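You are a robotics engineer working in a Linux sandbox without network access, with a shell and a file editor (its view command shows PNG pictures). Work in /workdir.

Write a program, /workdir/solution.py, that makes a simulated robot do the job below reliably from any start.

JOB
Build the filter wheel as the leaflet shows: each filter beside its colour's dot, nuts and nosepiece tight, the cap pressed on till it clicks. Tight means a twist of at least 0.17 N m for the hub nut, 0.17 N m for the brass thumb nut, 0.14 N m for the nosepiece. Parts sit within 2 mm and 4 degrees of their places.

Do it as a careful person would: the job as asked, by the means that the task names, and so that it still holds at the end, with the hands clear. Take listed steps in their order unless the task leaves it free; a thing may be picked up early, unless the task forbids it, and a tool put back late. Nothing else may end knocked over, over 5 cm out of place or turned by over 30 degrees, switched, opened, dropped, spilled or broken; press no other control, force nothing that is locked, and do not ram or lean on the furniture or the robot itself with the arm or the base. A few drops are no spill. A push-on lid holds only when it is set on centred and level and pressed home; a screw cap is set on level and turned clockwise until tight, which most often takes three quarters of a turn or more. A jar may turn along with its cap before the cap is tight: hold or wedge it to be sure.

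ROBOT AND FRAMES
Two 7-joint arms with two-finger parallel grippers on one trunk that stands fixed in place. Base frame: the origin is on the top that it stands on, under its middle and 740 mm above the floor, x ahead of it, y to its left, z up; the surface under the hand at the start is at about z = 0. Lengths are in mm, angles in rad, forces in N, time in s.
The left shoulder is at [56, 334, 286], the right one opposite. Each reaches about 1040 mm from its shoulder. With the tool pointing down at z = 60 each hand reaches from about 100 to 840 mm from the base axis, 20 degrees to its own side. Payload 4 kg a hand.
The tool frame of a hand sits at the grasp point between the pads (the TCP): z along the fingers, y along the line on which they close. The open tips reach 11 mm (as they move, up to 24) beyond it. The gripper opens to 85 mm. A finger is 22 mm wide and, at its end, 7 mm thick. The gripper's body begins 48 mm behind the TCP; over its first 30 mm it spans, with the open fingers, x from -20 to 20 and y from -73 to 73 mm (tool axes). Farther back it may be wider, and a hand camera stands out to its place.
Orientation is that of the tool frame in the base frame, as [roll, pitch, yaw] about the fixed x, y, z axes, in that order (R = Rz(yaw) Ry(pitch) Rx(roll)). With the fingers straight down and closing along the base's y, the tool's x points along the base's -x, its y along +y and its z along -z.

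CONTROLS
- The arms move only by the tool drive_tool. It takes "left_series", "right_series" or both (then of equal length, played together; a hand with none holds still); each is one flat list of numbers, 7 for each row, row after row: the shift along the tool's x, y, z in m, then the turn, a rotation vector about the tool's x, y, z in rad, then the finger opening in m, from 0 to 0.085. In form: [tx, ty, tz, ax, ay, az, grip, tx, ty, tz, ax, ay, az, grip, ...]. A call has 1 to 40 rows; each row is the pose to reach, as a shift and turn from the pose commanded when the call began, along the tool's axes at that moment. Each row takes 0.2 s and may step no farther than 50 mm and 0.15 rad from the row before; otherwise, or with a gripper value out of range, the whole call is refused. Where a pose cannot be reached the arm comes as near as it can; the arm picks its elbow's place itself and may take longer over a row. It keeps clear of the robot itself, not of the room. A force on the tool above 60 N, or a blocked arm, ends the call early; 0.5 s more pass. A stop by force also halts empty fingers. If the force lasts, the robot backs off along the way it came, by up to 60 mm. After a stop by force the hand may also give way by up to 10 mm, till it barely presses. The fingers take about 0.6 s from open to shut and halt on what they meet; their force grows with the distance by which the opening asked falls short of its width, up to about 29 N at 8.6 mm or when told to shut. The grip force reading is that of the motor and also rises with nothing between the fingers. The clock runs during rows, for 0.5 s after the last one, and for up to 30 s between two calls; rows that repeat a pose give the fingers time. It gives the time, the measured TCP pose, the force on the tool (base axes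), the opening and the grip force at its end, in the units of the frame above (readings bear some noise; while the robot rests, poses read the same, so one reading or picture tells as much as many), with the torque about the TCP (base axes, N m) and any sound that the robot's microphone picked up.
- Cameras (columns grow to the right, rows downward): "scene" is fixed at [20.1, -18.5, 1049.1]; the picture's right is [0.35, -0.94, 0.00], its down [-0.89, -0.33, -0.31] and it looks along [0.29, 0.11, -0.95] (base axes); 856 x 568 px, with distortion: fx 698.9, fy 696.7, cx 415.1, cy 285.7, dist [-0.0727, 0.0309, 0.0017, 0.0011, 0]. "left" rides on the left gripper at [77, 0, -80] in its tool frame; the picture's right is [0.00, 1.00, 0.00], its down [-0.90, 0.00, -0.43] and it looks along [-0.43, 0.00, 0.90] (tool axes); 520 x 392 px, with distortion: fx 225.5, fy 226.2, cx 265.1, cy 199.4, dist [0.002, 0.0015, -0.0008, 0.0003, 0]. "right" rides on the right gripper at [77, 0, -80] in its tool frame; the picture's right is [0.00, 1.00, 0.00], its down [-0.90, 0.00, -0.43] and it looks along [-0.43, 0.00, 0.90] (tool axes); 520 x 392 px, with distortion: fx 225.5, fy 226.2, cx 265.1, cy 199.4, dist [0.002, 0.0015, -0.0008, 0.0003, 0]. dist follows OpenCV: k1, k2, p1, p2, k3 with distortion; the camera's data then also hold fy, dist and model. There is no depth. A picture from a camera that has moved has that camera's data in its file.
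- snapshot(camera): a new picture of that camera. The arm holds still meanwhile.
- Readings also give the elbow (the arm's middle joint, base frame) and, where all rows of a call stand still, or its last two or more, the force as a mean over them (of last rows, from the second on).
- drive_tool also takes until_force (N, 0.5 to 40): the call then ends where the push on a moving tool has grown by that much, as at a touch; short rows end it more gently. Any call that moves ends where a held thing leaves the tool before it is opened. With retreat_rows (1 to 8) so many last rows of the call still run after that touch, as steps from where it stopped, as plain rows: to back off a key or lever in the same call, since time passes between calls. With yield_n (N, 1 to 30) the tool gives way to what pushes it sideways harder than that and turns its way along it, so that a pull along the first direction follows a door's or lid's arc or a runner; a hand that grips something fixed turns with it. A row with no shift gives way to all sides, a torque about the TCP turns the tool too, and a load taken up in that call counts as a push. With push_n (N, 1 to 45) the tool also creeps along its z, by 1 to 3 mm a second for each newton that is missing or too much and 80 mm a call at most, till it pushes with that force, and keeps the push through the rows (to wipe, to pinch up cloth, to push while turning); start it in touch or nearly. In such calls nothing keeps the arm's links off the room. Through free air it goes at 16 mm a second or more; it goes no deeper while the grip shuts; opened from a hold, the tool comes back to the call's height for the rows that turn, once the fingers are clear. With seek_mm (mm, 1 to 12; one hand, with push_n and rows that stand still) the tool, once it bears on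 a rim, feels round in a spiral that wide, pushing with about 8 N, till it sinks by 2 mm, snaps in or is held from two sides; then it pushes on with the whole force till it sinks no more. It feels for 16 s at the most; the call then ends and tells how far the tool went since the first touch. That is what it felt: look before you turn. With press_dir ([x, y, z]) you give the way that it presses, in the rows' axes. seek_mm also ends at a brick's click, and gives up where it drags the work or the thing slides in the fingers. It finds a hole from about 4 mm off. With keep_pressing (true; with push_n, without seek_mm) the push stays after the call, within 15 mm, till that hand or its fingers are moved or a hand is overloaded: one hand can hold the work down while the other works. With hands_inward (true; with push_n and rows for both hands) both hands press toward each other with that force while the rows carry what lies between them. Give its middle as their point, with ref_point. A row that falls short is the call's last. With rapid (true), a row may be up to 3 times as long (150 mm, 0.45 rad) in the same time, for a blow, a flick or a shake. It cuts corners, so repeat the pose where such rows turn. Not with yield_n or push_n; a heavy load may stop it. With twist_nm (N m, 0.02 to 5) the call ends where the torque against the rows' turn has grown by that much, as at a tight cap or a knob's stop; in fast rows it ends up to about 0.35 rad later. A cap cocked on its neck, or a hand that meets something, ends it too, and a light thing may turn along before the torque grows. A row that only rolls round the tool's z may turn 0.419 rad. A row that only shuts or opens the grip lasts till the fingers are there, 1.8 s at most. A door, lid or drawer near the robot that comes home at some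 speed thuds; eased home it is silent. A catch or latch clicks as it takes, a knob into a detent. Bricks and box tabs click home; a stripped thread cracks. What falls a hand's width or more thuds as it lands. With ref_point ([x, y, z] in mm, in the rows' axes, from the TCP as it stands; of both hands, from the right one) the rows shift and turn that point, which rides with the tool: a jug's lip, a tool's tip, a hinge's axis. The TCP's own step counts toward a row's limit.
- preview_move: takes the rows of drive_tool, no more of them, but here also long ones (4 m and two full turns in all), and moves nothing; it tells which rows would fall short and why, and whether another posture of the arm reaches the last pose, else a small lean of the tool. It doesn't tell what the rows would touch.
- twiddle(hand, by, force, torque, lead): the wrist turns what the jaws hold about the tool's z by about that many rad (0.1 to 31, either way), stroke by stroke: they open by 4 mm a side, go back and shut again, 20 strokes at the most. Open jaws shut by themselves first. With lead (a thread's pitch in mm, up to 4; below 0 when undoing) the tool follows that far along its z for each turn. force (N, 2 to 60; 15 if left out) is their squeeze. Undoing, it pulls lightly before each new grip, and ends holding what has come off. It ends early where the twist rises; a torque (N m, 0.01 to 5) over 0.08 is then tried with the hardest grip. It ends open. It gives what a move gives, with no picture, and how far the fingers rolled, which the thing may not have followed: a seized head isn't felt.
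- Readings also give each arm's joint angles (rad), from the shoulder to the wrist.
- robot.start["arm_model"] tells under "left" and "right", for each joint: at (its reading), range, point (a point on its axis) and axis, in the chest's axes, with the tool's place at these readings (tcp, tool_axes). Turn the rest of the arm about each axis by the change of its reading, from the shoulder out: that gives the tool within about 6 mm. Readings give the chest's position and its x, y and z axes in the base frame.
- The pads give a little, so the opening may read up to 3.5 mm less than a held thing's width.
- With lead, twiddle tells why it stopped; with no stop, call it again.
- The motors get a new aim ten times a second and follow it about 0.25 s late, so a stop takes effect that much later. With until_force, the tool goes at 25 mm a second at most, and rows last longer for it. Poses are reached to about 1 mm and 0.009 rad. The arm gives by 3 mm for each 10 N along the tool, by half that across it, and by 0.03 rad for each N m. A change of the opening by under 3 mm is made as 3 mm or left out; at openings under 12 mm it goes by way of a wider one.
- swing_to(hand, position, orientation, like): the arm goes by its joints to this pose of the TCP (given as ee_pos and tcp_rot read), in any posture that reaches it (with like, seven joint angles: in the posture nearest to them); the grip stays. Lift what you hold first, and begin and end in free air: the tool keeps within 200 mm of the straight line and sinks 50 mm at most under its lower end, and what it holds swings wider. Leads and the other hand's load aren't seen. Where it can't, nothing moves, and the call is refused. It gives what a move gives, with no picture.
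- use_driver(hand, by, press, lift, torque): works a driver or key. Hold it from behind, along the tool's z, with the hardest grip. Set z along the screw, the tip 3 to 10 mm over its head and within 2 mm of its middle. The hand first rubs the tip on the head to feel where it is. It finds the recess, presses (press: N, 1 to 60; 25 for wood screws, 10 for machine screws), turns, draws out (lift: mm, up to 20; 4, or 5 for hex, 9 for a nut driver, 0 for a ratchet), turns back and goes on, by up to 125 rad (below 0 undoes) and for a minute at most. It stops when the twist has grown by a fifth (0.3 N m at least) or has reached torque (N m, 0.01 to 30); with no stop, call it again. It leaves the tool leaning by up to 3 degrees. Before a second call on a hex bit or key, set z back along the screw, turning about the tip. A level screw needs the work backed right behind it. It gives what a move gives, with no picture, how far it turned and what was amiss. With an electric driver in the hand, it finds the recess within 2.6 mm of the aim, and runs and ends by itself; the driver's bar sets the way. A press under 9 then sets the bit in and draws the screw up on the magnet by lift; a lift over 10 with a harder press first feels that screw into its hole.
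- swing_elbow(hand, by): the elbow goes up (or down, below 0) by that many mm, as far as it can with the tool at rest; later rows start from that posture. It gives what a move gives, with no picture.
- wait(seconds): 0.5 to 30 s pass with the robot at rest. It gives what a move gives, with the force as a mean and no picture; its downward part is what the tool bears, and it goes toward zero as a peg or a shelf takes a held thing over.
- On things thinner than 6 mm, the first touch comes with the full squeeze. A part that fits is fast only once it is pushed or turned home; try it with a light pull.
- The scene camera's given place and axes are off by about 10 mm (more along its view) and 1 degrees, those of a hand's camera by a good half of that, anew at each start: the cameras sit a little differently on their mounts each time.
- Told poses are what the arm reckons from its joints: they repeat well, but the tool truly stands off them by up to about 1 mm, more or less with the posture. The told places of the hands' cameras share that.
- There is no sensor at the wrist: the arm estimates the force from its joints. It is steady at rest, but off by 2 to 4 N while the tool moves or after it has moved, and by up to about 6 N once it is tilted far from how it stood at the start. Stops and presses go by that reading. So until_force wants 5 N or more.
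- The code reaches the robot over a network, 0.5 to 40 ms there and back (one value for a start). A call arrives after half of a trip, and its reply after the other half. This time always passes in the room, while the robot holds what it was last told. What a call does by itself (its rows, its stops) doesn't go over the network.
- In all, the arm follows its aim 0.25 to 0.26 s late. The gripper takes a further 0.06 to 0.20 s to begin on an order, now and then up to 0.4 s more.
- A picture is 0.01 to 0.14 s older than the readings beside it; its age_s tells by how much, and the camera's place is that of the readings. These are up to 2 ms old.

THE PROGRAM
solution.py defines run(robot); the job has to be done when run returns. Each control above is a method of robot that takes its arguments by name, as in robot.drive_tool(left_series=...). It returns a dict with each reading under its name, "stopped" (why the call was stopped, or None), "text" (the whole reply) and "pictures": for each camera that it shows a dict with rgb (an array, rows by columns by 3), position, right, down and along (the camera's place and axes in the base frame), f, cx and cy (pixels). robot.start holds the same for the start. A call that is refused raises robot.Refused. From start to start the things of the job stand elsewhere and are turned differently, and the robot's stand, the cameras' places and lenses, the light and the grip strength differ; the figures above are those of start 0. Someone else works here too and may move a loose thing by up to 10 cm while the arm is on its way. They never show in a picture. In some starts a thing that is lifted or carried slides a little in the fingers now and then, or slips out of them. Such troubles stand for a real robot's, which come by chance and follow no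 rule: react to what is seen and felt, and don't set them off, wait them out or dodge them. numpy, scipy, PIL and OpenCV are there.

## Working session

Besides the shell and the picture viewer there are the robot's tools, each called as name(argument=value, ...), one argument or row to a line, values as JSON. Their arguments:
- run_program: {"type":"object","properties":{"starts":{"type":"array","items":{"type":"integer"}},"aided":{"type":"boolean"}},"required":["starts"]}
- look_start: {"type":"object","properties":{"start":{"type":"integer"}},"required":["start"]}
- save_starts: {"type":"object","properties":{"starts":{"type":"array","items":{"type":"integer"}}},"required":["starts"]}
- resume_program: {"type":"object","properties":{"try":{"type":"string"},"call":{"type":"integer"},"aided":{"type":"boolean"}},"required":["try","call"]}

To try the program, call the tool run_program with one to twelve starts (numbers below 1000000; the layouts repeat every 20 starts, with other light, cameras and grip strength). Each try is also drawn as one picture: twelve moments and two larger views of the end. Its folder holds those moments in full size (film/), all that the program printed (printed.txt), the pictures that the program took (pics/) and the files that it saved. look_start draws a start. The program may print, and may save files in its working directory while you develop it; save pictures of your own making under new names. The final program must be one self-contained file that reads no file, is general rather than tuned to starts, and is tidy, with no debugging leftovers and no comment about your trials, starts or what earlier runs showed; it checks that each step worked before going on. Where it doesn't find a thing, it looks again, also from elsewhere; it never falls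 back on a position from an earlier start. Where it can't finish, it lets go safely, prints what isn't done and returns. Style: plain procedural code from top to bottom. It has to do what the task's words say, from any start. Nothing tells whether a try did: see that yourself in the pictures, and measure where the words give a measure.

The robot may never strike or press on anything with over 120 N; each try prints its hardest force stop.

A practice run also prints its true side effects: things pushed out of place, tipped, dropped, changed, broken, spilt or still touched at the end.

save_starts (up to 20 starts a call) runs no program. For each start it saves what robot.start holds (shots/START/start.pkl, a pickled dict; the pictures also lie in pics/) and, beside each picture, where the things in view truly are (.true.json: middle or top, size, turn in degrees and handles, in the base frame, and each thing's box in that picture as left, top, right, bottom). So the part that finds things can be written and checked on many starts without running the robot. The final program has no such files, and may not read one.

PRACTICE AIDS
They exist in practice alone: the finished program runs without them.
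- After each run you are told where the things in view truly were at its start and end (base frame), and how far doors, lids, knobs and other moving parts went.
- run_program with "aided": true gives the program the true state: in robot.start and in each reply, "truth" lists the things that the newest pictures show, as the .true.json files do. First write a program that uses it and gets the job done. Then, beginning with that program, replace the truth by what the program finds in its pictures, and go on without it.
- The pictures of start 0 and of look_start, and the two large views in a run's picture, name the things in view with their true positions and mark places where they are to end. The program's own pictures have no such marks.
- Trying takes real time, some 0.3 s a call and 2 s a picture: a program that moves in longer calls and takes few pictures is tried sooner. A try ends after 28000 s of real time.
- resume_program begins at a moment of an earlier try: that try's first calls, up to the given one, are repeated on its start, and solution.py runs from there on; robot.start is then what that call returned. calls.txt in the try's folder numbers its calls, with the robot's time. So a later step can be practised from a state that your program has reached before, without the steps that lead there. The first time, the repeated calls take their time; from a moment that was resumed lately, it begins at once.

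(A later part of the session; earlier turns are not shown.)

```bash
cd /workdir && ls . src dev runs && cat mk.sh && cat src/10_head.py src/20_plan.py
```

```text
.:
__pycache__
dev
mk.sh
pics
runs
shots
solution.py
src
start0
v

dev:
G.pkl
crop.py
e1.py
e2.py
e3.py
e4.py
e5.py
e6.py
g1.py
g2.py
geo.py
kin.py
lib0.py
logs.py
mont.py
off.py
ortho.py
rec.py
st.py
state.py
t1.py
t2.py
t3.py
t4.py
t5.py
t6.py
t7.py
t8.py
t9.py
x1.py
x2.py

runs:
002_start0
003_start0
004_start0
005_start2
006_start2
007_start22
007_start25
007_start31
007_start34
008_start22
008_start25
008_start31
008_start34
009_start34
010_start34
011_start34
012_start34
013_start34

src:
10_head.py
20_plan.py
30_move.py
40_see.py
50_know.py
60_work.py
#!/bin/bash
# usage: mk.sh files... -> solution.py
cat "$@" > solution.py && python3 -m py_compile solution.py && echo ok $(wc -l < solution.py) lines
"""Builds the filter wheel with two arms and their hand cameras.

Lengths are in mm, angles in rad. A pose is a 4 x 4 matrix in the base frame. A part's own
frame has its origin in the middle of its foot; the keyed parts have the shaft's flat towards +y.
"""
import cv2
import numpy as np
from scipy.spatial.transform import Rotation

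# ---------------------------------------------------------------- the robot

HANDS = ("left", "right")
OTHER = {"left": "right", "right": "left"}
SIDE = {"left": 1, "right": -1}
SHOULDER = {hand: np.array([60.0, 335.0 * SIDE[hand], 286.0]) for hand in HANDS}
UPPER_ARM, FOREARM, WRIST_TO_TCP = 421.0, 314.0, 309.0
# The robot's columns and mast as upright cylinders: x, y, radius, bottom, top.
ROBOT_BULK = np.array([(60, 332, 52, 0, 700), (60, -332, 52, 0, 700), (0, 0, 53, 0, 75),
                       (44, 0, 38, 75, 108), (0, 0, 32, 75, 200), (-40, 0, 32, 200, 330),
                       (-75, 0, 32, 330, 480)], float)
# The corners of the stretch of table on which parts are looked for.
TABLE = ((20, -620), (700, 620))

# ---------------------------------------------------------------- the parts

FILTERS = {"red filter": -90, "orange filter": -30, "yellow filter": 30,
           "green filter": 90, "blue filter": 150, "purple filter": 210}
# The hues of the coloured parts (of the base: its window) and their leeway, in degrees.
HUE = {"red filter": (2, 10), "orange filter": (23, 11), "yellow filter": (48, 13), "green filter": (123, 30),
       "blue filter": (-138, 24), "purple filter": (-86, 24), "cap": (48, 13), "thumb nut": (42, 18),
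       "cover": (3, 12), "base": (-125, 25)}
# Each part as upright cylinders in its own frame: x, y, radius, top.
BULK = {
    "base": [(x, 0, 68, 18) for x in (-14, 14)] + [(x, y, 30, 18) for x in (-56, 56) for y in (-42, 42)]
    + [(x, 0, radius, top) for x in (-72, 0, 72) for radius, top in ((6, 51), (3.5, 61))],
    "carousel": [(0, 0, 58, 6), (0, 0, 11, 18)],
    "keeper": [(0, 0, 56, 3), (0, 0, 11, 13)],
    "cover": [(0, 0, 63, 28), (0, 0, 17, 48.5), (0, -40, 18, 33.5), (72, 0, 9, 28), (-72, 0, 9, 28)],
    "hub nut": [(0, 0, 11, 11)],
    "thumb nut": [(0, 0, 11, 12)],
    "nosepiece": [(0, 0, 18, 12), (0, 0, 15.5, 40)],
    "cap": [(0, 0, 19, 14)],
    **{name: [(0, 0, 14, 16.5)] for name in FILTERS},
}
# Where the fingers take a part: its width there, and the height of their tips over its foot.
GRIP = {"carousel": (22, 7.5), "keeper": (22, 4), "cover": (34, 35), "hub nut": (22, 2),
        "thumb nut": (22, 2.5), "nosepiece": (31, 25), "cap": (38, 3),
        **{name: (28, 6.5) for name in FILTERS}}
# The leaflet's steps: the part, the part that it goes onto, and its place there (x, y, z, turn).
STEPS = [("carousel", "base", (0, 0, 20, 0))]
STEPS += [(name, "carousel", (40 * np.cos(turn), 40 * np.sin(turn), 1, turn)) for name, turn in
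          [(colour + " filter", np.radians(FILTERS[colour + " filter"]))
           for colour in ("red", "orange", "yellow", "purple", "blue", "green")]]
STEPS += [("keeper", "base", (0, 0, 38, 0)), ("hub nut", "base", (0, 0, 50.7, 0)), ("cover", "base", (0, 0, 18, 0)),
          ("thumb nut", "base", (72, 0, 46, 0)), ("thumb nut", "base", (-72, 0, 46, 0)),
          ("nosepiece", "cover", (0, -40, 29.3, 0)), ("cap", "nosepiece", (0, 0, 28.5, 0))]
# How far above its place a part first meets its mate, and where it rests before it is screwed or pressed home.
ENTRY = {"carousel": (31, 0), "keeper": (13, 0), "cover": (15, 0), "hub nut": (10.5, 5.5), "thumb nut": (12, 5.5),
         "nosepiece": (5, 2.5), "cap": (11.5, 1.5), **{name: (5, 0) for name in FILTERS}}
# The twist asked of the threaded parts, in N m: their due, and some more for the wrist's rough sense of it.
TWIST = {"hub nut": 0.25, "thumb nut": 0.25, "nosepiece": 0.25}
PITCH = 0.85

# ---------------------------------------------------------------- what the program knows

readings = {}                                     # the robot's newest readings
sounds = []                                       # what the microphone has picked up
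opening = {hand: 85.0 for hand in HANDS}          # the opening asked of each gripper
mount = {}                                        # each camera's pose in its tool frame
balance = {}                                      # the gains that make the table grey, by camera
held = {hand: None for hand in HANDS}             # (name, pose in the tool frame)
sighting = {}                                     # where the camera saw each held part when it was taken
things = []                                       # the loose parts: name, pose, lost, failed grasps
fitted = []                                       # the parts on the base: (name, pose on the base)


# ---------------------------------------------------------------- geometry

def wrap(angle):
    return (angle + np.pi) % (2 * np.pi) - np.pi


def frame(position=(0, 0, 0), turn=(0, 0, 0)):
    pose = np.eye(4)
    pose[:3, :3] = cv2.Rodrigues(np.array(turn, float))[0]
    pose[:3, 3] = position
    return pose


def upright(x, y, z=0.0, yaw=0.0):
    return frame((x, y, z), (0, 0, yaw))


def shifted(pose, shift):
    return frame(shift) @ pose


def apply(pose, points):
    return points @ pose[:3, :3].T + pose[:3, 3]


def heading(pose):
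    return np.arctan2(pose[1, 0], pose[0, 0])


def turn_of(pose):
    return Rotation.from_matrix(pose[:3, :3]).as_rotvec()


def apart(one, other):
    return np.linalg.norm(one[:2, 3] - other[:2, 3])


def tool_down(position, yaw, lean=0.0):
    """The tool with its fingers down and its camera towards yaw; the wrist leans that way too."""
    return frame(position, (0, 0, yaw)) @ frame(turn=(0, lean, 0)) @ np.diag([1.0, -1, -1, 1])


def tip_reach(width):
    """How far the finger tips stand beyond the TCP at this opening."""
    return np.sqrt(57.5 ** 2 - (width / 2 - 5.5) ** 2) - 33


# ---------------------------------------------------------------- reach and clearance

def arm_shape(hand, pose):
    """The elbow-up joint angles for a tool pose (roughly), and how far the wrist is from the shoulder."""
    wrist = pose[:3, 3] - WRIST_TO_TCP * pose[:3, 2] - SHOULDER[hand]
    span, bearing = np.linalg.norm(wrist), np.arctan2(wrist[1], wrist[0])
    side = np.clip(span, 110, 730)
    bend = np.pi - np.arccos((UPPER_ARM ** 2 + FOREARM ** 2 - side ** 2) / (2 * UPPER_ARM * FOREARM))
    lift = np.arccos(wrist[2] / span) - np.arccos((UPPER_ARM ** 2 + side ** 2 - FOREARM ** 2) / (2 * UPPER_ARM * side))
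    forearm = [np.sin(lift + bend) * np.cos(bearing), np.sin(lift + bend) * np.sin(bearing), np.cos(lift + bend)]
    flex = np.arccos(np.clip(pose[:3, 2] @ forearm, -1, 1))
    return np.array([-SIDE[hand] * bearing, lift, 0, bend, 0, flex, -SIDE[hand] * twist(hand, pose)]), span


def twist(hand, pose):
    """How far the wrist is rolled from its middle, where the camera faces away from the shoulder."""
    wrist = pose[:3, 3] - WRIST_TO_TCP * pose[:3, 2] - SHOULDER[hand]
    return wrap(heading(pose) - np.arctan2(wrist[1], wrist[0]))


def in_reach(hand, pose, spare=0.0):
    joints, span = arm_shape(hand, pose)
    return 252 + spare < span < 705 - spare and joints[5] < 1.95 and abs(joints[6]) < 2.75


def hand_balls(width):
    """The gripper, its camera and the wrist as balls in the tool frame: x, y, z, radius."""
    tip, half = tip_reach(width), width / 2
    balls = [(0, 0, -80, 40), (0, 0, -130, 46), (0, 0, -190, 46), (0, 0, -250, 46), (0, 0, -309, 52),
             (80, 0, -84, 25), (48, 0, -92, 18), (50, 22, -168, 36), (50, -22, -168, 36)]
    for sign in (1, -1):
        balls += [(x, sign * (half + 3.5), tip - back, 5.5) for x in (-6, 6) for back in (5.5, 16, 27)]
        balls += [(0, sign * (half + 13), tip - 50, 14), (0, sign * (0.45 * half + 35), -48, 20)]
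    return np.array(balls, float)


def part_balls(name, grasp):
    """The lower rim of a held part as balls in the tool frame."""
    angles = np.arange(12) * np.pi / 6
    rims = [np.stack([x + (radius - 3) * np.cos(angles), y + (radius - 3) * np.sin(angles), 3 + 0 * angles], 1)
            for x, y, radius, _ in BULK[name]]
    centres = apply(grasp, np.vstack(rims))
    return np.c_[centres, np.full(len(centres), 3.0)]


def bulk_of(name, pose):
    bulk = np.array(BULK[name], float)
    feet = apply(pose, np.c_[bulk[:, :2], np.zeros(len(bulk))])
    return np.c_[feet[:, :2], bulk[:, 2], feet[:, 2], feet[:, 2] + bulk[:, 3]]


def scene(but=None):
    """The name and pose of all that stands on the table or on the base."""
    parts = [(thing["name"], thing["pose"]) for thing in things if thing is not but]
    return parts + [(name, pose @ place) for base, pose in parts if base == "base" for name, place in fitted]


def obstacles(but=None):
    return np.vstack([ROBOT_BULK] + [bulk_of(name, pose) for name, pose in scene(but)])


def clearance(poses, balls, bulk):
    """The least gap between the balls, carried through the poses, and the cylinders."""
    centres = np.vstack([apply(pose, balls[:, :3]) for pose in poses])[:, None]
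    across = np.linalg.norm(centres[..., :2] - bulk[:, :2], axis=2) - bulk[:, 2]
    along = np.maximum(bulk[:, 3] - centres[..., 2], centres[..., 2] - bulk[:, 4])
    gaps = np.hypot(np.maximum(across, 0), np.maximum(along, 0)) + np.minimum(np.maximum(across, along), 0)
    return (gaps.min(1) - np.tile(balls[:, 3], len(poses))).min()


def trespass(pose):
    """How far the hand reaches into the room's edge: the wall on the right, the leaflet leaning at the back."""
    balls = hand_balls(50)
    centres, radii = apply(pose, balls[:, :3]), balls[:, 3]
    wall = radii - centres[:, 1] - 500
    leaflet = np.minimum(centres[:, 0] + radii - 0.7 * centres[:, 2] - 460, 330 + radii - np.abs(centres[:, 1]))
    return max(wall.max(), leaflet.max(), 0)


def sweep(hand, start, end):
    """Poses from start to end, round the shoulder, with the wrist rolling through its middle."""
    ends = []
    for pose in (start, end):
        out = pose[:2, 3] - SHOULDER[hand][:2]
        bearing = np.arctan2(out[1], out[0])
        yaw = bearing + wrap(heading(pose) - twist(hand, pose) - bearing) + twist(hand, pose)
        lean = turn_of(np.linalg.inv(tool_down((0, 0, 0), yaw)) @ pose)
        ends.append(np.r_[np.linalg.norm(out), bearing, pose[2, 3], yaw, lean])
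    change = ends[1] - ends[0]
    length = np.linalg.norm([change[0], change[1] * max(ends[0][0], ends[1][0]), change[2]])
    count = int(np.ceil(max(length / 32, (abs(change[3]) + np.linalg.norm(change[4:])) / 0.12, 1)))
    poses = []
    for step in range(1, count + 1):
        radius, bearing, z, yaw, *lean = ends[0] + change * step / count
        x, y = SHOULDER[hand][:2] + radius * np.array([np.cos(bearing), np.sin(bearing)])
        poses.append(tool_down((x, y, z), yaw) @ frame(turn=lean))
    return poses


def line(start, end, step=32.0):
    """Poses on the straight way from start to end."""
    shift, turn = end[:3, 3] - start[:3, 3], turn_of(np.linalg.inv(start) @ end)
    count = int(np.ceil(max(np.linalg.norm(shift) / step, np.linalg.norm(turn) / 0.12, 1)))
    return [shifted(start, shift * k / count) @ frame(turn=turn * k / count) for k in range(1, count + 1)]


def loaded_balls(hand):
    balls = hand_balls(opening[hand])
    return np.vstack([balls, part_balls(*held[hand])]) if held[hand] else balls


def headroom(hand, pose):
    """How far the hand has to rise from this pose to pass, with its load, over all parts."""
    balls = loaded_balls(hand)
    ceiling = max([61.0] + list(obstacles()[len(ROBOT_BULK):, 4])) + 12
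    return max(ceiling - (apply(pose, balls[:, :3])[:, 2] - balls[:, 3]).min(), 0)


def route(hand, start, goal):
    """A way over the top of all parts; near the mast and the columns it comes in from the front."""
    balls, bulk = loaded_balls(hand), obstacles()
    overs = []
    for pose in (start, goal):
        rise = headroom(hand, pose)
        overs.append([shifted(pose, (0, 0, rise)), shifted(pose, (0.7 * rise, 0, rise)),
                      shifted(pose, (max(240 - pose[0, 3], 0), 0, rise))])
    best = None
    for leave, arrive in sorted(np.ndindex(3, 3), key=sum):
        first, last = overs[0][leave], overs[1][arrive]
        up = line(start, overs[0][min(leave, 1)]) + (line(overs[0][1], first) if leave == 2 else [])
        down = (line(last, overs[1][1]) if arrive == 2 else []) + line(overs[1][min(arrive, 1)], goal)
        way = up + sweep(hand, first, last) + down
        gap = min(clearance(way, balls, ROBOT_BULK), 20)
        if leave or arrive:
            gap = min(gap, 20 + clearance(way, balls, bulk)) - 1
        gap -= 50 * (not all(in_reach(hand, pose, -6) for pose in way))
        if best is None or gap > best[0]:
            best = gap, way
        if gap >= 19:
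            break
    return best[1]




# ---------------------------------------------------------------- choosing a hand and a grasp

WIDER, LOOSER = 20, 7                      # how much the fingers open beyond a part's width to take it and to let go
LEANS = (0, 6, 12, 18, 24, 30, -10, -20)   # in degrees; leaning out, a hand reaches nearer to its own shoulder


def grasp_pose(name, pose, yaw, lean=0.0):
    """The tool's pose with its finger tips beside the part."""
    width, height = GRIP[name]
    aside = np.clip(20 * lean, -6, 6)
    tips = pose[:3, 3] + (0, 0, height + (11 - abs(aside)) * abs(np.sin(lean)))
    return tool_down(tips, yaw, lean) @ frame((-aside, 0, -tip_reach(width)))


def grasp_cost(hand, goal, width, bulk):
    """How awkward it is to bring the fingers, opened to this width, down to the goal."""
    way = [shifted(goal, (0, 0, rise)) for rise in (0, 15, 35, 70)]
    if not (in_reach(hand, way[0]) and in_reach(hand, way[-1])):
        return np.inf
    gap = clearance(way, hand_balls(width), bulk)
    if gap < 1.5:
        return np.inf
    return (0.5 * twist(hand, goal) ** 2 + 8 / gap + trespass(goal) / 15 + max(arm_shape(hand, goal)[1] - 600, 0) / 50
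            + max(-SIDE[hand] * goal[1, 3] - 120, 0) / 100)


def best_grasp(hand, thing, goal, leans=(0,), keep_turn=False):
    """The cheapest way for a hand to take a thing to the goal.

    Gives its cost, the hand, the tool's lean, and the tool's yaw at the thing and at the goal.
    With keep_turn the thing has to arrive turned as the goal is.
    """
    name, start = thing["name"], thing["pose"]
    width, bulk = GRIP[name][0], obstacles(but=thing)
    turns = np.radians(np.arange(0, 360, 15))
    takes, gives = heading(start) + turns, heading(goal) + turns
    penalty = sum(2 + 2 * np.cos(takes - yaw) for failed, yaw in thing["failed"] if failed == hand)
    best = (np.inf, hand, 0, 0, 0)
    for lean in np.radians(leans):
        taking = [grasp_cost(hand, grasp_pose(name, start, yaw, lean), width + WIDER, bulk) for yaw in takes]
        taking = np.array(taking) + penalty + 6 * abs(lean)
        if taking.min() < best[0]:
            giving = [grasp_cost(hand, grasp_pose(name, goal, yaw, lean), width + LOOSER, bulk) for yaw in gives]
            costs = np.add.outer(taking, giving)
            if keep_turn:
                costs[~np.eye(len(turns), dtype=bool)] = np.inf
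            take, give = np.unravel_index(costs.argmin(), costs.shape)
            best = min(best, (costs[take, give], hand, lean, takes[take], gives[give]))
    return best


def free_spots(name, near, but=None):
    """Places on the table with room for the part and the fingers, the handiest first."""
    spots = np.array([(x, y) for x in range(170, 471, 20) for y in range(-400, 401, 20)], float)
    bulk = obstacles(but)
    radius = max(np.hypot(x, y) + radius for x, y, radius, _ in BULK[name])
    room = (np.linalg.norm(spots[:, None] - bulk[:, :2], axis=2) - bulk[:, 2]).min(1) - radius
    room = np.minimum(room, 475 - radius - spots[:, 0] + np.maximum(np.abs(spots[:, 1]) - 330, 0))
    ranks = np.linalg.norm(spots - near[:2, 3], axis=1) - 5 * np.minimum(room, 45)
    return [upright(*spots[index]) for index in np.argsort(ranks) if room[index] > 12]


def plan(thing, seat):
    """How to take a thing to its seat: a grasp, and a free spot if it has to be set down and taken anew on the way."""
    keyed = thing["name"] in KEYED
    options = [(best_grasp(hand, thing, seat, keep_turn=keyed), None) for hand in HANDS]
    if min(grasp[0] for grasp, _ in options) > 12:
        for spot in free_spots(thing["name"], seat, but=thing)[:120:6]:
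            onward = min(best_grasp(hand, {**thing, "pose": spot, "failed": []}, seat, keep_turn=keyed)[0] for hand in HANDS)
            if onward < 12 and apart(spot, thing["pose"]) > 30:
                cost, *grasp = min(best_grasp(hand, thing, spot, LEANS) for hand in HANDS)
                options.append(((cost + onward + 3, *grasp), spot))
                if sum(np.isfinite(grasp[0]) for grasp, _ in options[2:]) == 3:
                    break
    return min(options, key=lambda option: option[0][0])
```

```bash
cd /workdir && cat src/30_move.py src/40_see.py
```

```text
# ---------------------------------------------------------------- moving

def note(reply):
    readings.update(reply)
    sounds.extend(line for line in reply["text"].splitlines() if line.startswith("heard"))
    return reply


def tool(hand):
    pose = frame(readings[hand + "_ee_pos"])
    pose[:3, :3] = Rotation.from_euler("xyz", readings[hand + "_tcp_rot"]).as_matrix()
    return pose


def rows(hand, poses):
    back = np.linalg.inv(tool(hand))
    series = []
    for pose in poses:
        step = back @ pose
        series += [*(step[:3, 3] / 1000), *turn_of(step), opening[hand] / 1000]
    return {hand + "_series": [float(value) for value in series]}


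def drive(robot, hand, poses, **options):
    """Plays the poses; tells whether the call ran to its end."""
    return not note(robot.drive_tool(**rows(hand, poses), **options))["stopped"]


def straight(robot, hand, goal, step=32.0, **options):
    return drive(robot, hand, line(tool(hand), goal, step)[:39] + [goal], **options)


def rise(robot, hand, height, step=12.0, **options):
    return straight(robot, hand, shifted(tool(hand), (0, 0, height)), step, **options)


def set_fingers(robot, hand, width):
    opening[hand] = float(np.clip(width, 0, 85))
    drive(robot, hand, [tool(hand)] * 2)


def raise_elbow(robot, hand):
    """Rolling the wrist lets the elbow wander sideways; this brings it back over the arm's line."""
    pose = tool(hand)
    out = (pose[:3, 3] - WRIST_TO_TCP * pose[:3, 2] - SHOULDER[hand])[:2]
    elbow = (np.array(readings[hand + "_elbow"]) - SHOULDER[hand])[:2]
    if abs(out[0] * elbow[1] - out[1] * elbow[0]) > 70 * np.linalg.norm(out):
        note(robot.swing_elbow(hand=hand, by=150))


def swing(robot, hand, goal):
    """Goes to the goal by the joints, into the elbow-up posture."""
    try:
        note(robot.swing_to(hand=hand, position=goal[:3, 3].tolist(), like=arm_shape(hand, goal)[0].tolist(),
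                            orientation=Rotation.from_matrix(goal[:3, :3]).as_euler("xyz").tolist()))
    except robot.Refused:
        return False
    return is_at(hand, goal)


def is_at(hand, goal):
    error = np.linalg.inv(tool(hand)) @ goal
    return np.linalg.norm(error[:3, 3]) < 5 and np.linalg.norm(turn_of(error)) < 0.04


def gripping(hand):
    return -4.5 < readings[hand + "_opening"] - GRIP[held[hand][0]][0] < 2


def travel(robot, hand, goal):
    """Takes the hand over the parts to the goal; tells whether it got there."""
    for _ in range(2):
        way = [tool(hand)]
        for pose in route(hand, way[0], goal):
            if not np.allclose(way[-1], pose, atol=1e-3):
                way.append(pose)
        way = way[1:] + [goal]
        while way:
            rolled = np.cumsum([abs(wrap(heading(b) - heading(a))) for a, b in zip([tool(hand)] + way, way)])
            count = min(int((rolled < 1.7).sum()) + 2, 38)
            leg, way = way[:count], way[count:]
            if not drive(robot, hand, leg) or not is_at(hand, leg[-1]):
                break
            raise_elbow(robot, hand)
        else:
            return True
        if held[hand] and not gripping(hand):
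            return False
        if headroom(hand, tool(hand)) < 5:
            swing(robot, hand, tool(hand))
    return False


def park(robot, hand):
    """Takes a hand to its own side, out of the other's way."""
    rest = tool_down((300, 480, 170), 0.4) if hand == "left" else tool_down((340, -410, 170), 0.0)
    return is_at(hand, rest) or travel(robot, hand, rest)




def hover(robot, hand, goal):
    """Takes the hand high over the goal, and back so far that its camera looks straight down on it."""
    above = shifted(goal, (0, 0, max(headroom(hand, goal), 40)))
    for back in (60, 40, 20):
        pose = shifted(above, -back * above[:3, 0] * (1, 1, 0))
        if in_reach(hand, pose) and clearance([pose], loaded_balls(hand), ROBOT_BULK) > 10:
            return travel(robot, hand, pose)
    return travel(robot, hand, above)


def come_down(robot, hand, goal):
    """Moves level till the hand is over the goal, and then down to it."""
    above = shifted(goal, (0, 0, tool(hand)[2, 3] - goal[2, 3]))
    way = line(tool(hand), above, 25) + [above] + line(above, goal, 14)
    return drive(robot, hand, way + [goal]) and is_at(hand, goal)


# ---------------------------------------------------------------- what the parts look like

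# The colour inside an edge less the colour outside it; EITHER takes any contrast.
LIGHT, DARK, EITHER = np.ones(3) / 3, -np.ones(3) / 3, np.zeros(3)
# On which side of a part an edge shows, seen from the camera.
NEAR, FAR, ALL_ROUND = 1, -1, 0
CHROMA = np.array([[1, -0.5, -0.5], [0, 0.866, -0.866]])


def tint(name):
    hue = np.radians(HUE[name][0])
    return np.array([np.cos(hue), np.sin(hue)]) @ CHROMA


def spoke(radius, degrees):
    return radius * np.cos(np.radians(degrees)), radius * np.sin(np.radians(degrees))


def circle(middle, z, radius, count, tone, side=ALL_ROUND, arc=(0, 360)):
    """Points on a round edge, as rows of x, y, z, the outward normal's x and y, side and tone."""
    x, y = spoke(1, arc[0] + (arc[1] - arc[0]) * (np.arange(count) + 0.5) / count)
    return np.c_[middle[0] + radius * x, middle[1] + radius * y, 0 * x + z, x, y, np.tile([side, *tone], (count, 1))]


def segment(start, end, z, count, tone, side=ALL_ROUND):
    """The same for a straight edge with its outside on the right."""
    x, y = np.linspace(start, end, count).T
    along = np.subtract(end, start) / np.linalg.norm(np.subtract(end, start))
    return np.c_[x, y, np.tile([z, along[1], -along[0], side, *tone], (count, 1))]


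AXIS, WINDOW, POSTS = (0, 0), (0, -40), ((72, 0), (-72, 0))
BASE_SIDES = [((-68, -68.1), (68, -68.1)), ((82.1, -54), (82.1, 54)),
              ((68, 68.1), (-68, 68.1)), ((-82.1, 54), (-82.1, -54))]
EDGES = {name: np.vstack(edges) for name, edges in {
    "base": [circle(WINDOW, 18, 14.1, 32, LIGHT), circle(WINDOW, 18, 11.9, 32, DARK), circle((0, 16), 18, 2.5, 10, LIGHT)]
    + [segment(*ends, z, 24, DARK, side) for ends in BASE_SIDES for z, side in ((17.1, FAR), (0.5, NEAR))],
    "carousel": [circle(AXIS, 6, 58, 72, LIGHT)]
    + [circle(spoke(40, angle), 6, 12.25, 20, DARK) for angle in FILTERS.values()]
    + [circle(spoke(18.8, angle), 6, 4.4, 10, tint(name)) for name, angle in FILTERS.items()],
    "keeper": [circle(AXIS, 3, 56, 72, DARK, FAR), circle(AXIS, 0, 56, 72, DARK, NEAR), circle((0, 7.45), 13, 2.2, 8, LIGHT)]
    + [circle(spoke(40, angle), z, 10.4, 20, LIGHT, side) for angle in FILTERS.values() for z, side in ((3, NEAR), (0, FAR))],
    "cover": [circle(AXIS, 28, 63, 90, tint("cover"), FAR), circle(AXIS, 0, 63, 90, tint("cover"), NEAR),
              circle(WINDOW, 33.5, 17.8, 36, -tint("cover"), NEAR), circle(WINDOW, 33.5, 17.8, 36, LIGHT, FAR),
              circle(WINDOW, 33.5, 14.7, 36, DARK)]
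    + [circle(post, 28, 9, 16, tint("cover"), FAR, (way - 85, way + 85)) for post, way in zip(POSTS, (0, 180))]
    + [circle(post, 28, 3.4, 12, -tint("cover"), NEAR) for post in POSTS],
    "hub nut": [circle(AXIS, 10.7, 10.5, 36, EITHER), circle(AXIS, 10.7, 3.5, 18, DARK)],
    "thumb nut": [circle(AXIS, 11.7, 10.5, 36, EITHER), circle(AXIS, 11.7, 3.5, 18, DARK)],
    "nosepiece": [circle(AXIS, 39.2, 15.8, 36, EITHER), circle(AXIS, 39.8, 11.9, 48, DARK)],
    "cap": [circle(AXIS, 13.3, 18.9, 54, tint("cap"))],
    **{name: [circle(AXIS, 15.8, 13.8, 48, tint(name))] for name in FILTERS},
}.items()}
# The ring by which a part is searched for (middle, z, radius), and the radius at which its colour is read.
RING = {"base": (WINDOW, 18, 13, 7), "carousel": (AXIS, 6, 58, 55), "keeper": (AXIS, 3, 56, 53),
        "cover": (AXIS, 28, 63, 59), "hub nut": (AXIS, 11, 11, 7), "thumb nut": (AXIS, 12, 11, 7),
        "nosepiece": (AXIS, 40, 13.5, 13.5), "cap": (AXIS, 14, 19, 15),
        **{name: (AXIS, 16.5, 14, 12) for name in FILTERS}}
# The marks that tell the six like turns of a disc apart: place and colour.
MARKS = {"carousel": [((*spoke(18.8, angle), 6), tint(name)) for name, angle in FILTERS.items()],
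         "keeper": [((0, 7.45, 13), LIGHT)]}
KEYED = ("base", "carousel", "keeper", "cover")


# ---------------------------------------------------------------- pictures

def told_mount(hand, picture):
    camera = frame(picture["position"])
    camera[:3, :3] = Rotation.from_matrix(np.array([picture[key] for key in ("right", "down", "along")]).T).as_matrix()
    return np.linalg.inv(tool(hand)) @ camera


def look(robot, hand):
    """A picture from a hand's camera, with what is needed to measure in it."""
    picture = robot.snapshot(camera=hand)["pictures"][hand]
    image = cv2.GaussianBlur(picture["rgb"].astype(np.float32), (0, 0), 0.6)
    if hand not in mount:
        mount[hand] = told_mount(hand, picture)
        balance[hand] = 110 / np.median(image[:200, 100:-100], (0, 1))
    return {"hand": hand, "lens": picture, "image": image * balance[hand].astype(np.float32), "tool": tool(hand),
            "width": readings[hand + "_opening"], "held": held[hand]}


def eye(view):
    return view["tool"] @ mount[view["hand"]]


def project(view, points):
    camera, lens = eye(view), view["lens"]
    local = (points - camera[:3, 3]) @ camera[:3, :3]
    depth = np.maximum(local[..., 2], 1.0)
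    x, y = np.clip(local[..., 0] / depth, -2, 2), np.clip(local[..., 1] / depth, -2, 2)
    k1, k2, p1, p2 = lens["dist"][:4]
    square = x * x + y * y
    scale = 1 + square * (k1 + k2 * square)
    return np.stack([lens["cx"] + lens["f"] * (x * scale + 2 * p1 * x * y + p2 * (square + 2 * x * x)),
                     lens["cy"] + lens["fy"] * (y * scale + 2 * p2 * x * y + p1 * (square + 2 * y * y))], -1)


def sample(view, pixels):
    grid = pixels.astype(np.float32).reshape(len(pixels), -1, 2)
    colours = cv2.remap(view["image"], grid, None, cv2.INTER_CUBIC, borderMode=cv2.BORDER_REPLICATE)
    return colours.reshape(*pixels.shape[:-1], 3)


def in_picture(view, points):
    """Which points lie in the picture and not behind the gripper."""
    pixels = project(view, points)
    free = ((pixels > 4) & (pixels < np.array(view["image"].shape[1::-1]) - 5)).all(-1)
    back = np.linalg.inv(view["tool"])
    camera = apply(back, eye(view)[:3, 3])
    rays = apply(back, points) - camera
    tip, half = tip_reach(view["width"]), view["width"] / 2
    boxes = [((-22, -75, -80), (22, 75, -44))]
    for sign in (1, -1):
        boxes += [((-12.5, sign * (half - 1), tip - 40), (12.5, sign * (half + 11), tip + 1.5)),
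                  ((-16, sign * (half + 4), tip - 60), (16, sign * (half + 26), tip - 27)),
                  ((-21, sign * (half / 2 + 2), -50), (21, sign * (half / 2 + 52), tip - 42))]
    for corners in boxes:
        one, other = ((corner - camera) / (rays + 1e-9) for corner in corners)
        free &= np.minimum(one, other).max(-1) > np.minimum(np.maximum(one, other).min(-1), 1)
    return free


def hidden_by(name, pose, camera, points, own=False):
    """Which points a part hides from the camera; its own edges are not hidden by the piece that they lie on."""
    back = np.linalg.inv(pose)
    points, camera = apply(back, points), apply(back, camera)
    rays = camera - points
    hidden = np.zeros(points.shape[:-1], bool)
    for x, y, radius, top in BULK[name]:
        low, high = (np.clip((z - points[..., 2]) / rays[..., 2], 0, 1) for z in (0, top))
        offset = points[..., :2] - (x, y)
        nearest = np.clip(-(offset * rays[..., :2]).sum(-1) / ((rays[..., :2] ** 2).sum(-1) + 1e-9), low, high)
        crossed = np.linalg.norm(offset + nearest[..., None] * rays[..., :2], axis=-1) < radius + 0.5
        crossed &= (high - low) * rays[..., 2] > 1
        hidden |= crossed & ~(own & (np.linalg.norm(offset, axis=-1) < radius + 1))
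    return hidden


def visible(view, name, pose, points):
    """Which points of a part show in the view, for all that is known to stand about."""
    camera = eye(view)[:3, 3]
    free = in_picture(view, points) & ~hidden_by(name, pose, camera, points, own=True)
    others = [(other, place) for other, place in scene() if apart(place, pose) < 170]
    if view["held"]:
        others.append((view["held"][0], view["tool"] @ view["held"][1]))
    for other, place in others:
        if other != name or np.linalg.norm(place[:3, 3] - pose[:3, 3]) > 30 and name == "thumb nut":
            free &= ~hidden_by(other, place, camera, points)
    return free


# ---------------------------------------------------------------- measuring a part by its edges

def edges_in(view, name, pose):
    """The part's edge points that show: in space, in the picture, their normals there, and their tones."""
    model = EDGES[name]
    points = apply(pose, model[:, :3])
    normals = model[:, 3:5] @ pose[:3, :2].T
    rays = eye(view)[:3, 3] - points
    facing = (rays * normals).sum(1) / np.linalg.norm(rays, axis=1)
    shown = ((model[:, 5] == ALL_ROUND) | (model[:, 5] * facing > 0)) & visible(view, name, pose, points)
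    points, normals = points[shown], normals[shown]
    pixels = project(view, points)
    along = project(view, points + 0.1 * np.cross(pose[:3, 2], normals)) - pixels
    across = along[:, ::-1] * (-1, 1) / (np.linalg.norm(along, axis=1)[:, None] + 1e-9)
    return points, pixels, across, model[shown, 6:]


def find_edges(view, pixels, across, tones, reach):
    """How far along its normal each point finds its edge, and how clear that edge is (0 to 1)."""
    steps = np.arange(-reach - 1, reach + 1.01, 0.5)
    spots = pixels[:, None] + steps[:, None] * across[:, None]
    aside = 0.7 * across[:, None, ::-1] * (1, -1)
    profiles = (sample(view, spots + aside) + sample(view, spots - aside)) / 2
    drops = profiles[:, :-2] - profiles[:, 2:]
    contrast = np.where(tones.any(1)[:, None], (drops * tones[:, None]).sum(2), np.linalg.norm(drops, axis=2) / 1.73)
    before, middle, after = contrast[:, :-2], contrast[:, 1:-1], contrast[:, 2:]
    peaks = np.where((middle >= before) & (middle >= after), middle, 0) * (1 - 0.5 * (steps[2:-2] / reach) ** 2)
    best = np.arange(len(pixels)), peaks.argmax(1)
    bend = np.minimum(before[best] - 2 * middle[best] + after[best], -1e-6)
    offsets = steps[2:-2][best[1]] + np.clip(0.25 * (before[best] - after[best]) / bend, -0.25, 0.25)
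    return offsets, np.clip((peaks[best] - 2) / 8, 0, 1)


def motions(pivot, points):
    """How the points move for a shift along, and a turn about, each axis of the pivot (a turn of 1 is 0.01 rad)."""
    axes = pivot[:3, :3].T
    return np.array([np.broadcast_to(axis, points.shape) for axis in axes]
                    + [0.01 * np.cross(axis, points - pivot[:3, 3]) for axis in axes])


def fit(name, pose, views, free="xy", reaches=(5, 3, 2, 1.5), calibrate=False):
    """Moves the part's pose till its edges lie on those in the views; gives it with the share that do.

    free names what may change: the place (x, y, z), the tilt (a, b) and, of a keyed part, the turn.
    With calibrate, the mount of the views' camera is fitted too. Bright faces look a little larger
    than they are; that swell is one more unknown, so that it is not taken for nearness.
    """
    loose = np.array([axis in free for axis in "xyzab"] + [name in KEYED] + [calibrate] * 6)
    damping = np.diag([0.03] * loose.sum() + [6.0])
    for reach in reaches:
        slopes, offsets, clearness = [], [], []
        for view in views:
            points, pixels, across, tones = edges_in(view, name, pose)
            if len(points) >= 8:
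                moves = np.concatenate([motions(pose, points), -motions(eye(view), points)])[loose]
                shifts = ((project(view, points + 0.01 * moves) - pixels) * across).sum(2).T / 0.01
                slopes.append(np.c_[shifts, np.where(tones.sum(1) < -0.5, -1, 1)])
                found = find_edges(view, pixels, across, tones, reach)
                offsets.append(found[0])
                clearness.append(found[1])
        if not slopes:
            return pose, 0.0
        slopes, offsets, clearness = np.vstack(slopes), np.concatenate(offsets), np.concatenate(clearness)
        misses, change = offsets, np.zeros(12)
        for softness in (reach, reach / 2, reach / 4, reach / 4):
            weighted = slopes.T * clearness / (1 + (misses / softness) ** 2)
            solution = np.linalg.solve(weighted @ slopes + damping, weighted @ offsets)
            solution[-1] = np.clip(solution[-1], -0.6, 0.6)
            misses, change[loose] = offsets - slopes @ solution, solution[:-1]
        pose = pose @ frame(change[:3], 0.01 * change[3:6])
        if calibrate:
            mount[views[0]["hand"]] = mount[views[0]["hand"]] @ frame(change[6:9], 0.01 * change[9:])
    return pose, float((clearness * (np.abs(misses) < 0.9)).sum() / (len(misses) + 4))


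# ---------------------------------------------------------------- finding parts

def ring_places(name, views, corners):
    """The places between two corners of the table where the views show most of the part's ring."""
    _, z, radius, _ = RING[name]
    cell, margin = 1.5, radius + 6
    x, y = np.meshgrid(*(np.arange(low - margin, high + margin, cell) for low, high in zip(*corners)))
    points = np.stack([x, y, 0 * x + z], -1)
    grain, seen = np.zeros(x.shape, complex), np.zeros(x.shape)
    for view in views:
        camera = eye(view)[:3, 3]
        near = np.hypot(x - camera[0], y - camera[1]) < 1.2 * camera[2]
        if near.any():
            part = np.ix_(near.any(1), near.any(0))
            weight = near[part] & in_picture(view, points[part])
            if view["held"]:
                weight &= ~hidden_by(view["held"][0], view["tool"] @ view["held"][1], camera, points[part])
            flat = sample(view, project(view, points[part]))
            slope = (cv2.Sobel(flat, -1, 1, 0) + 1j * cv2.Sobel(flat, -1, 0, 1)) / 8
            grain[part] += weight * (slope ** 2).mean(2) / ((np.abs(slope) ** 2).mean(2) + 12)
            seen[part] += weight
    span = np.arange(-int(margin / cell), int(margin / cell) + 1) * cell
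    spokes = span[None] + 1j * span[:, None] + 1e-9
    band = np.exp(-0.5 * ((np.abs(spokes) - radius) / 1.2) ** 2)
    band /= band.sum()
    kernel = band * (spokes / np.abs(spokes)) ** 2
    score = cv2.filter2D(grain.real, -1, kernel.real) + cv2.filter2D(grain.imag, -1, kernel.imag)
    score /= cv2.filter2D(seen, -1, band) + 0.4
    peaks = np.argwhere((score == cv2.dilate(score, np.ones((13, 13)))) & (score > 0.1))
    return [points[row, column, :2] for row, column in sorted(peaks, key=lambda peak: -score[tuple(peak)])[:40]]


def colours_at(name, pose, views, points):
    points = apply(pose, points)
    return np.vstack([sample(view, project(view, points))[visible(view, name, pose, points)] for view in views])


def has_colour(name, place, views):
    """Whether the ring at this place has the part's colour, or none if the part is grey."""
    middle, z, _, radius = RING[name]
    pose = upright(*(place - middle))
    colours = colours_at(name, pose, views, circle(middle, z, radius, 24, EITHER)[:, :3])
    if len(colours) < 6:
        return False
    chroma = colours @ CHROMA.T / (colours.mean(1)[:, None] + 20)
    strong = np.linalg.norm(chroma, axis=1) > 0.2
    if name not in HUE:
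        return strong.mean() < 0.25
    hue, leeway = HUE[name]
    misses = wrap(np.arctan2(chroma[:, 1], chroma[:, 0]) - np.radians(hue))
    return strong.mean() > 0.3 and abs(np.median(misses[strong])) < np.radians(leeway)


def recognise(name, place, views, free):
    """The part's pose if its ring lies at this place, and the share of its edges that the views bear out."""
    turns = np.radians(np.arange(0, 60 if name in MARKS else 360, 10)) if name in KEYED else [0]
    poses = [upright(*place, 0, turn) @ np.linalg.inv(upright(*RING[name][0])) for turn in turns]
    reaches = (7, 3, 1.5) if name in KEYED else (3, 2, 1.5)
    pose, share = max((fit(name, pose, views, free, reaches) for pose in poses), key=lambda result: result[1])
    if name in MARKS:
        poses = [pose @ upright(0, 0, 0, turn) for turn in np.arange(6) * np.pi / 3]
        pose = max(poses, key=lambda pose: marks_match(name, pose, views))
        pose, share = fit(name, pose, views, free, (2, 1.5))
    return pose, share


def marks_match(name, pose, views):
    return sum((colours_at(name, pose, views, np.array([point])) @ tone).sum() for point, tone in MARKS[name])


def find(name, views, corners=TABLE, free="xy"):
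    """The poses at which the views show such a part, with their scores, the best first."""
    places = [place for place in ring_places(name, views, corners) if has_colour(name, place, views)]
    found = [recognise(name, place, views, free) for place in places[:2 if name in KEYED else 8]]
    return sorted(found, key=lambda result: -result[1])
```

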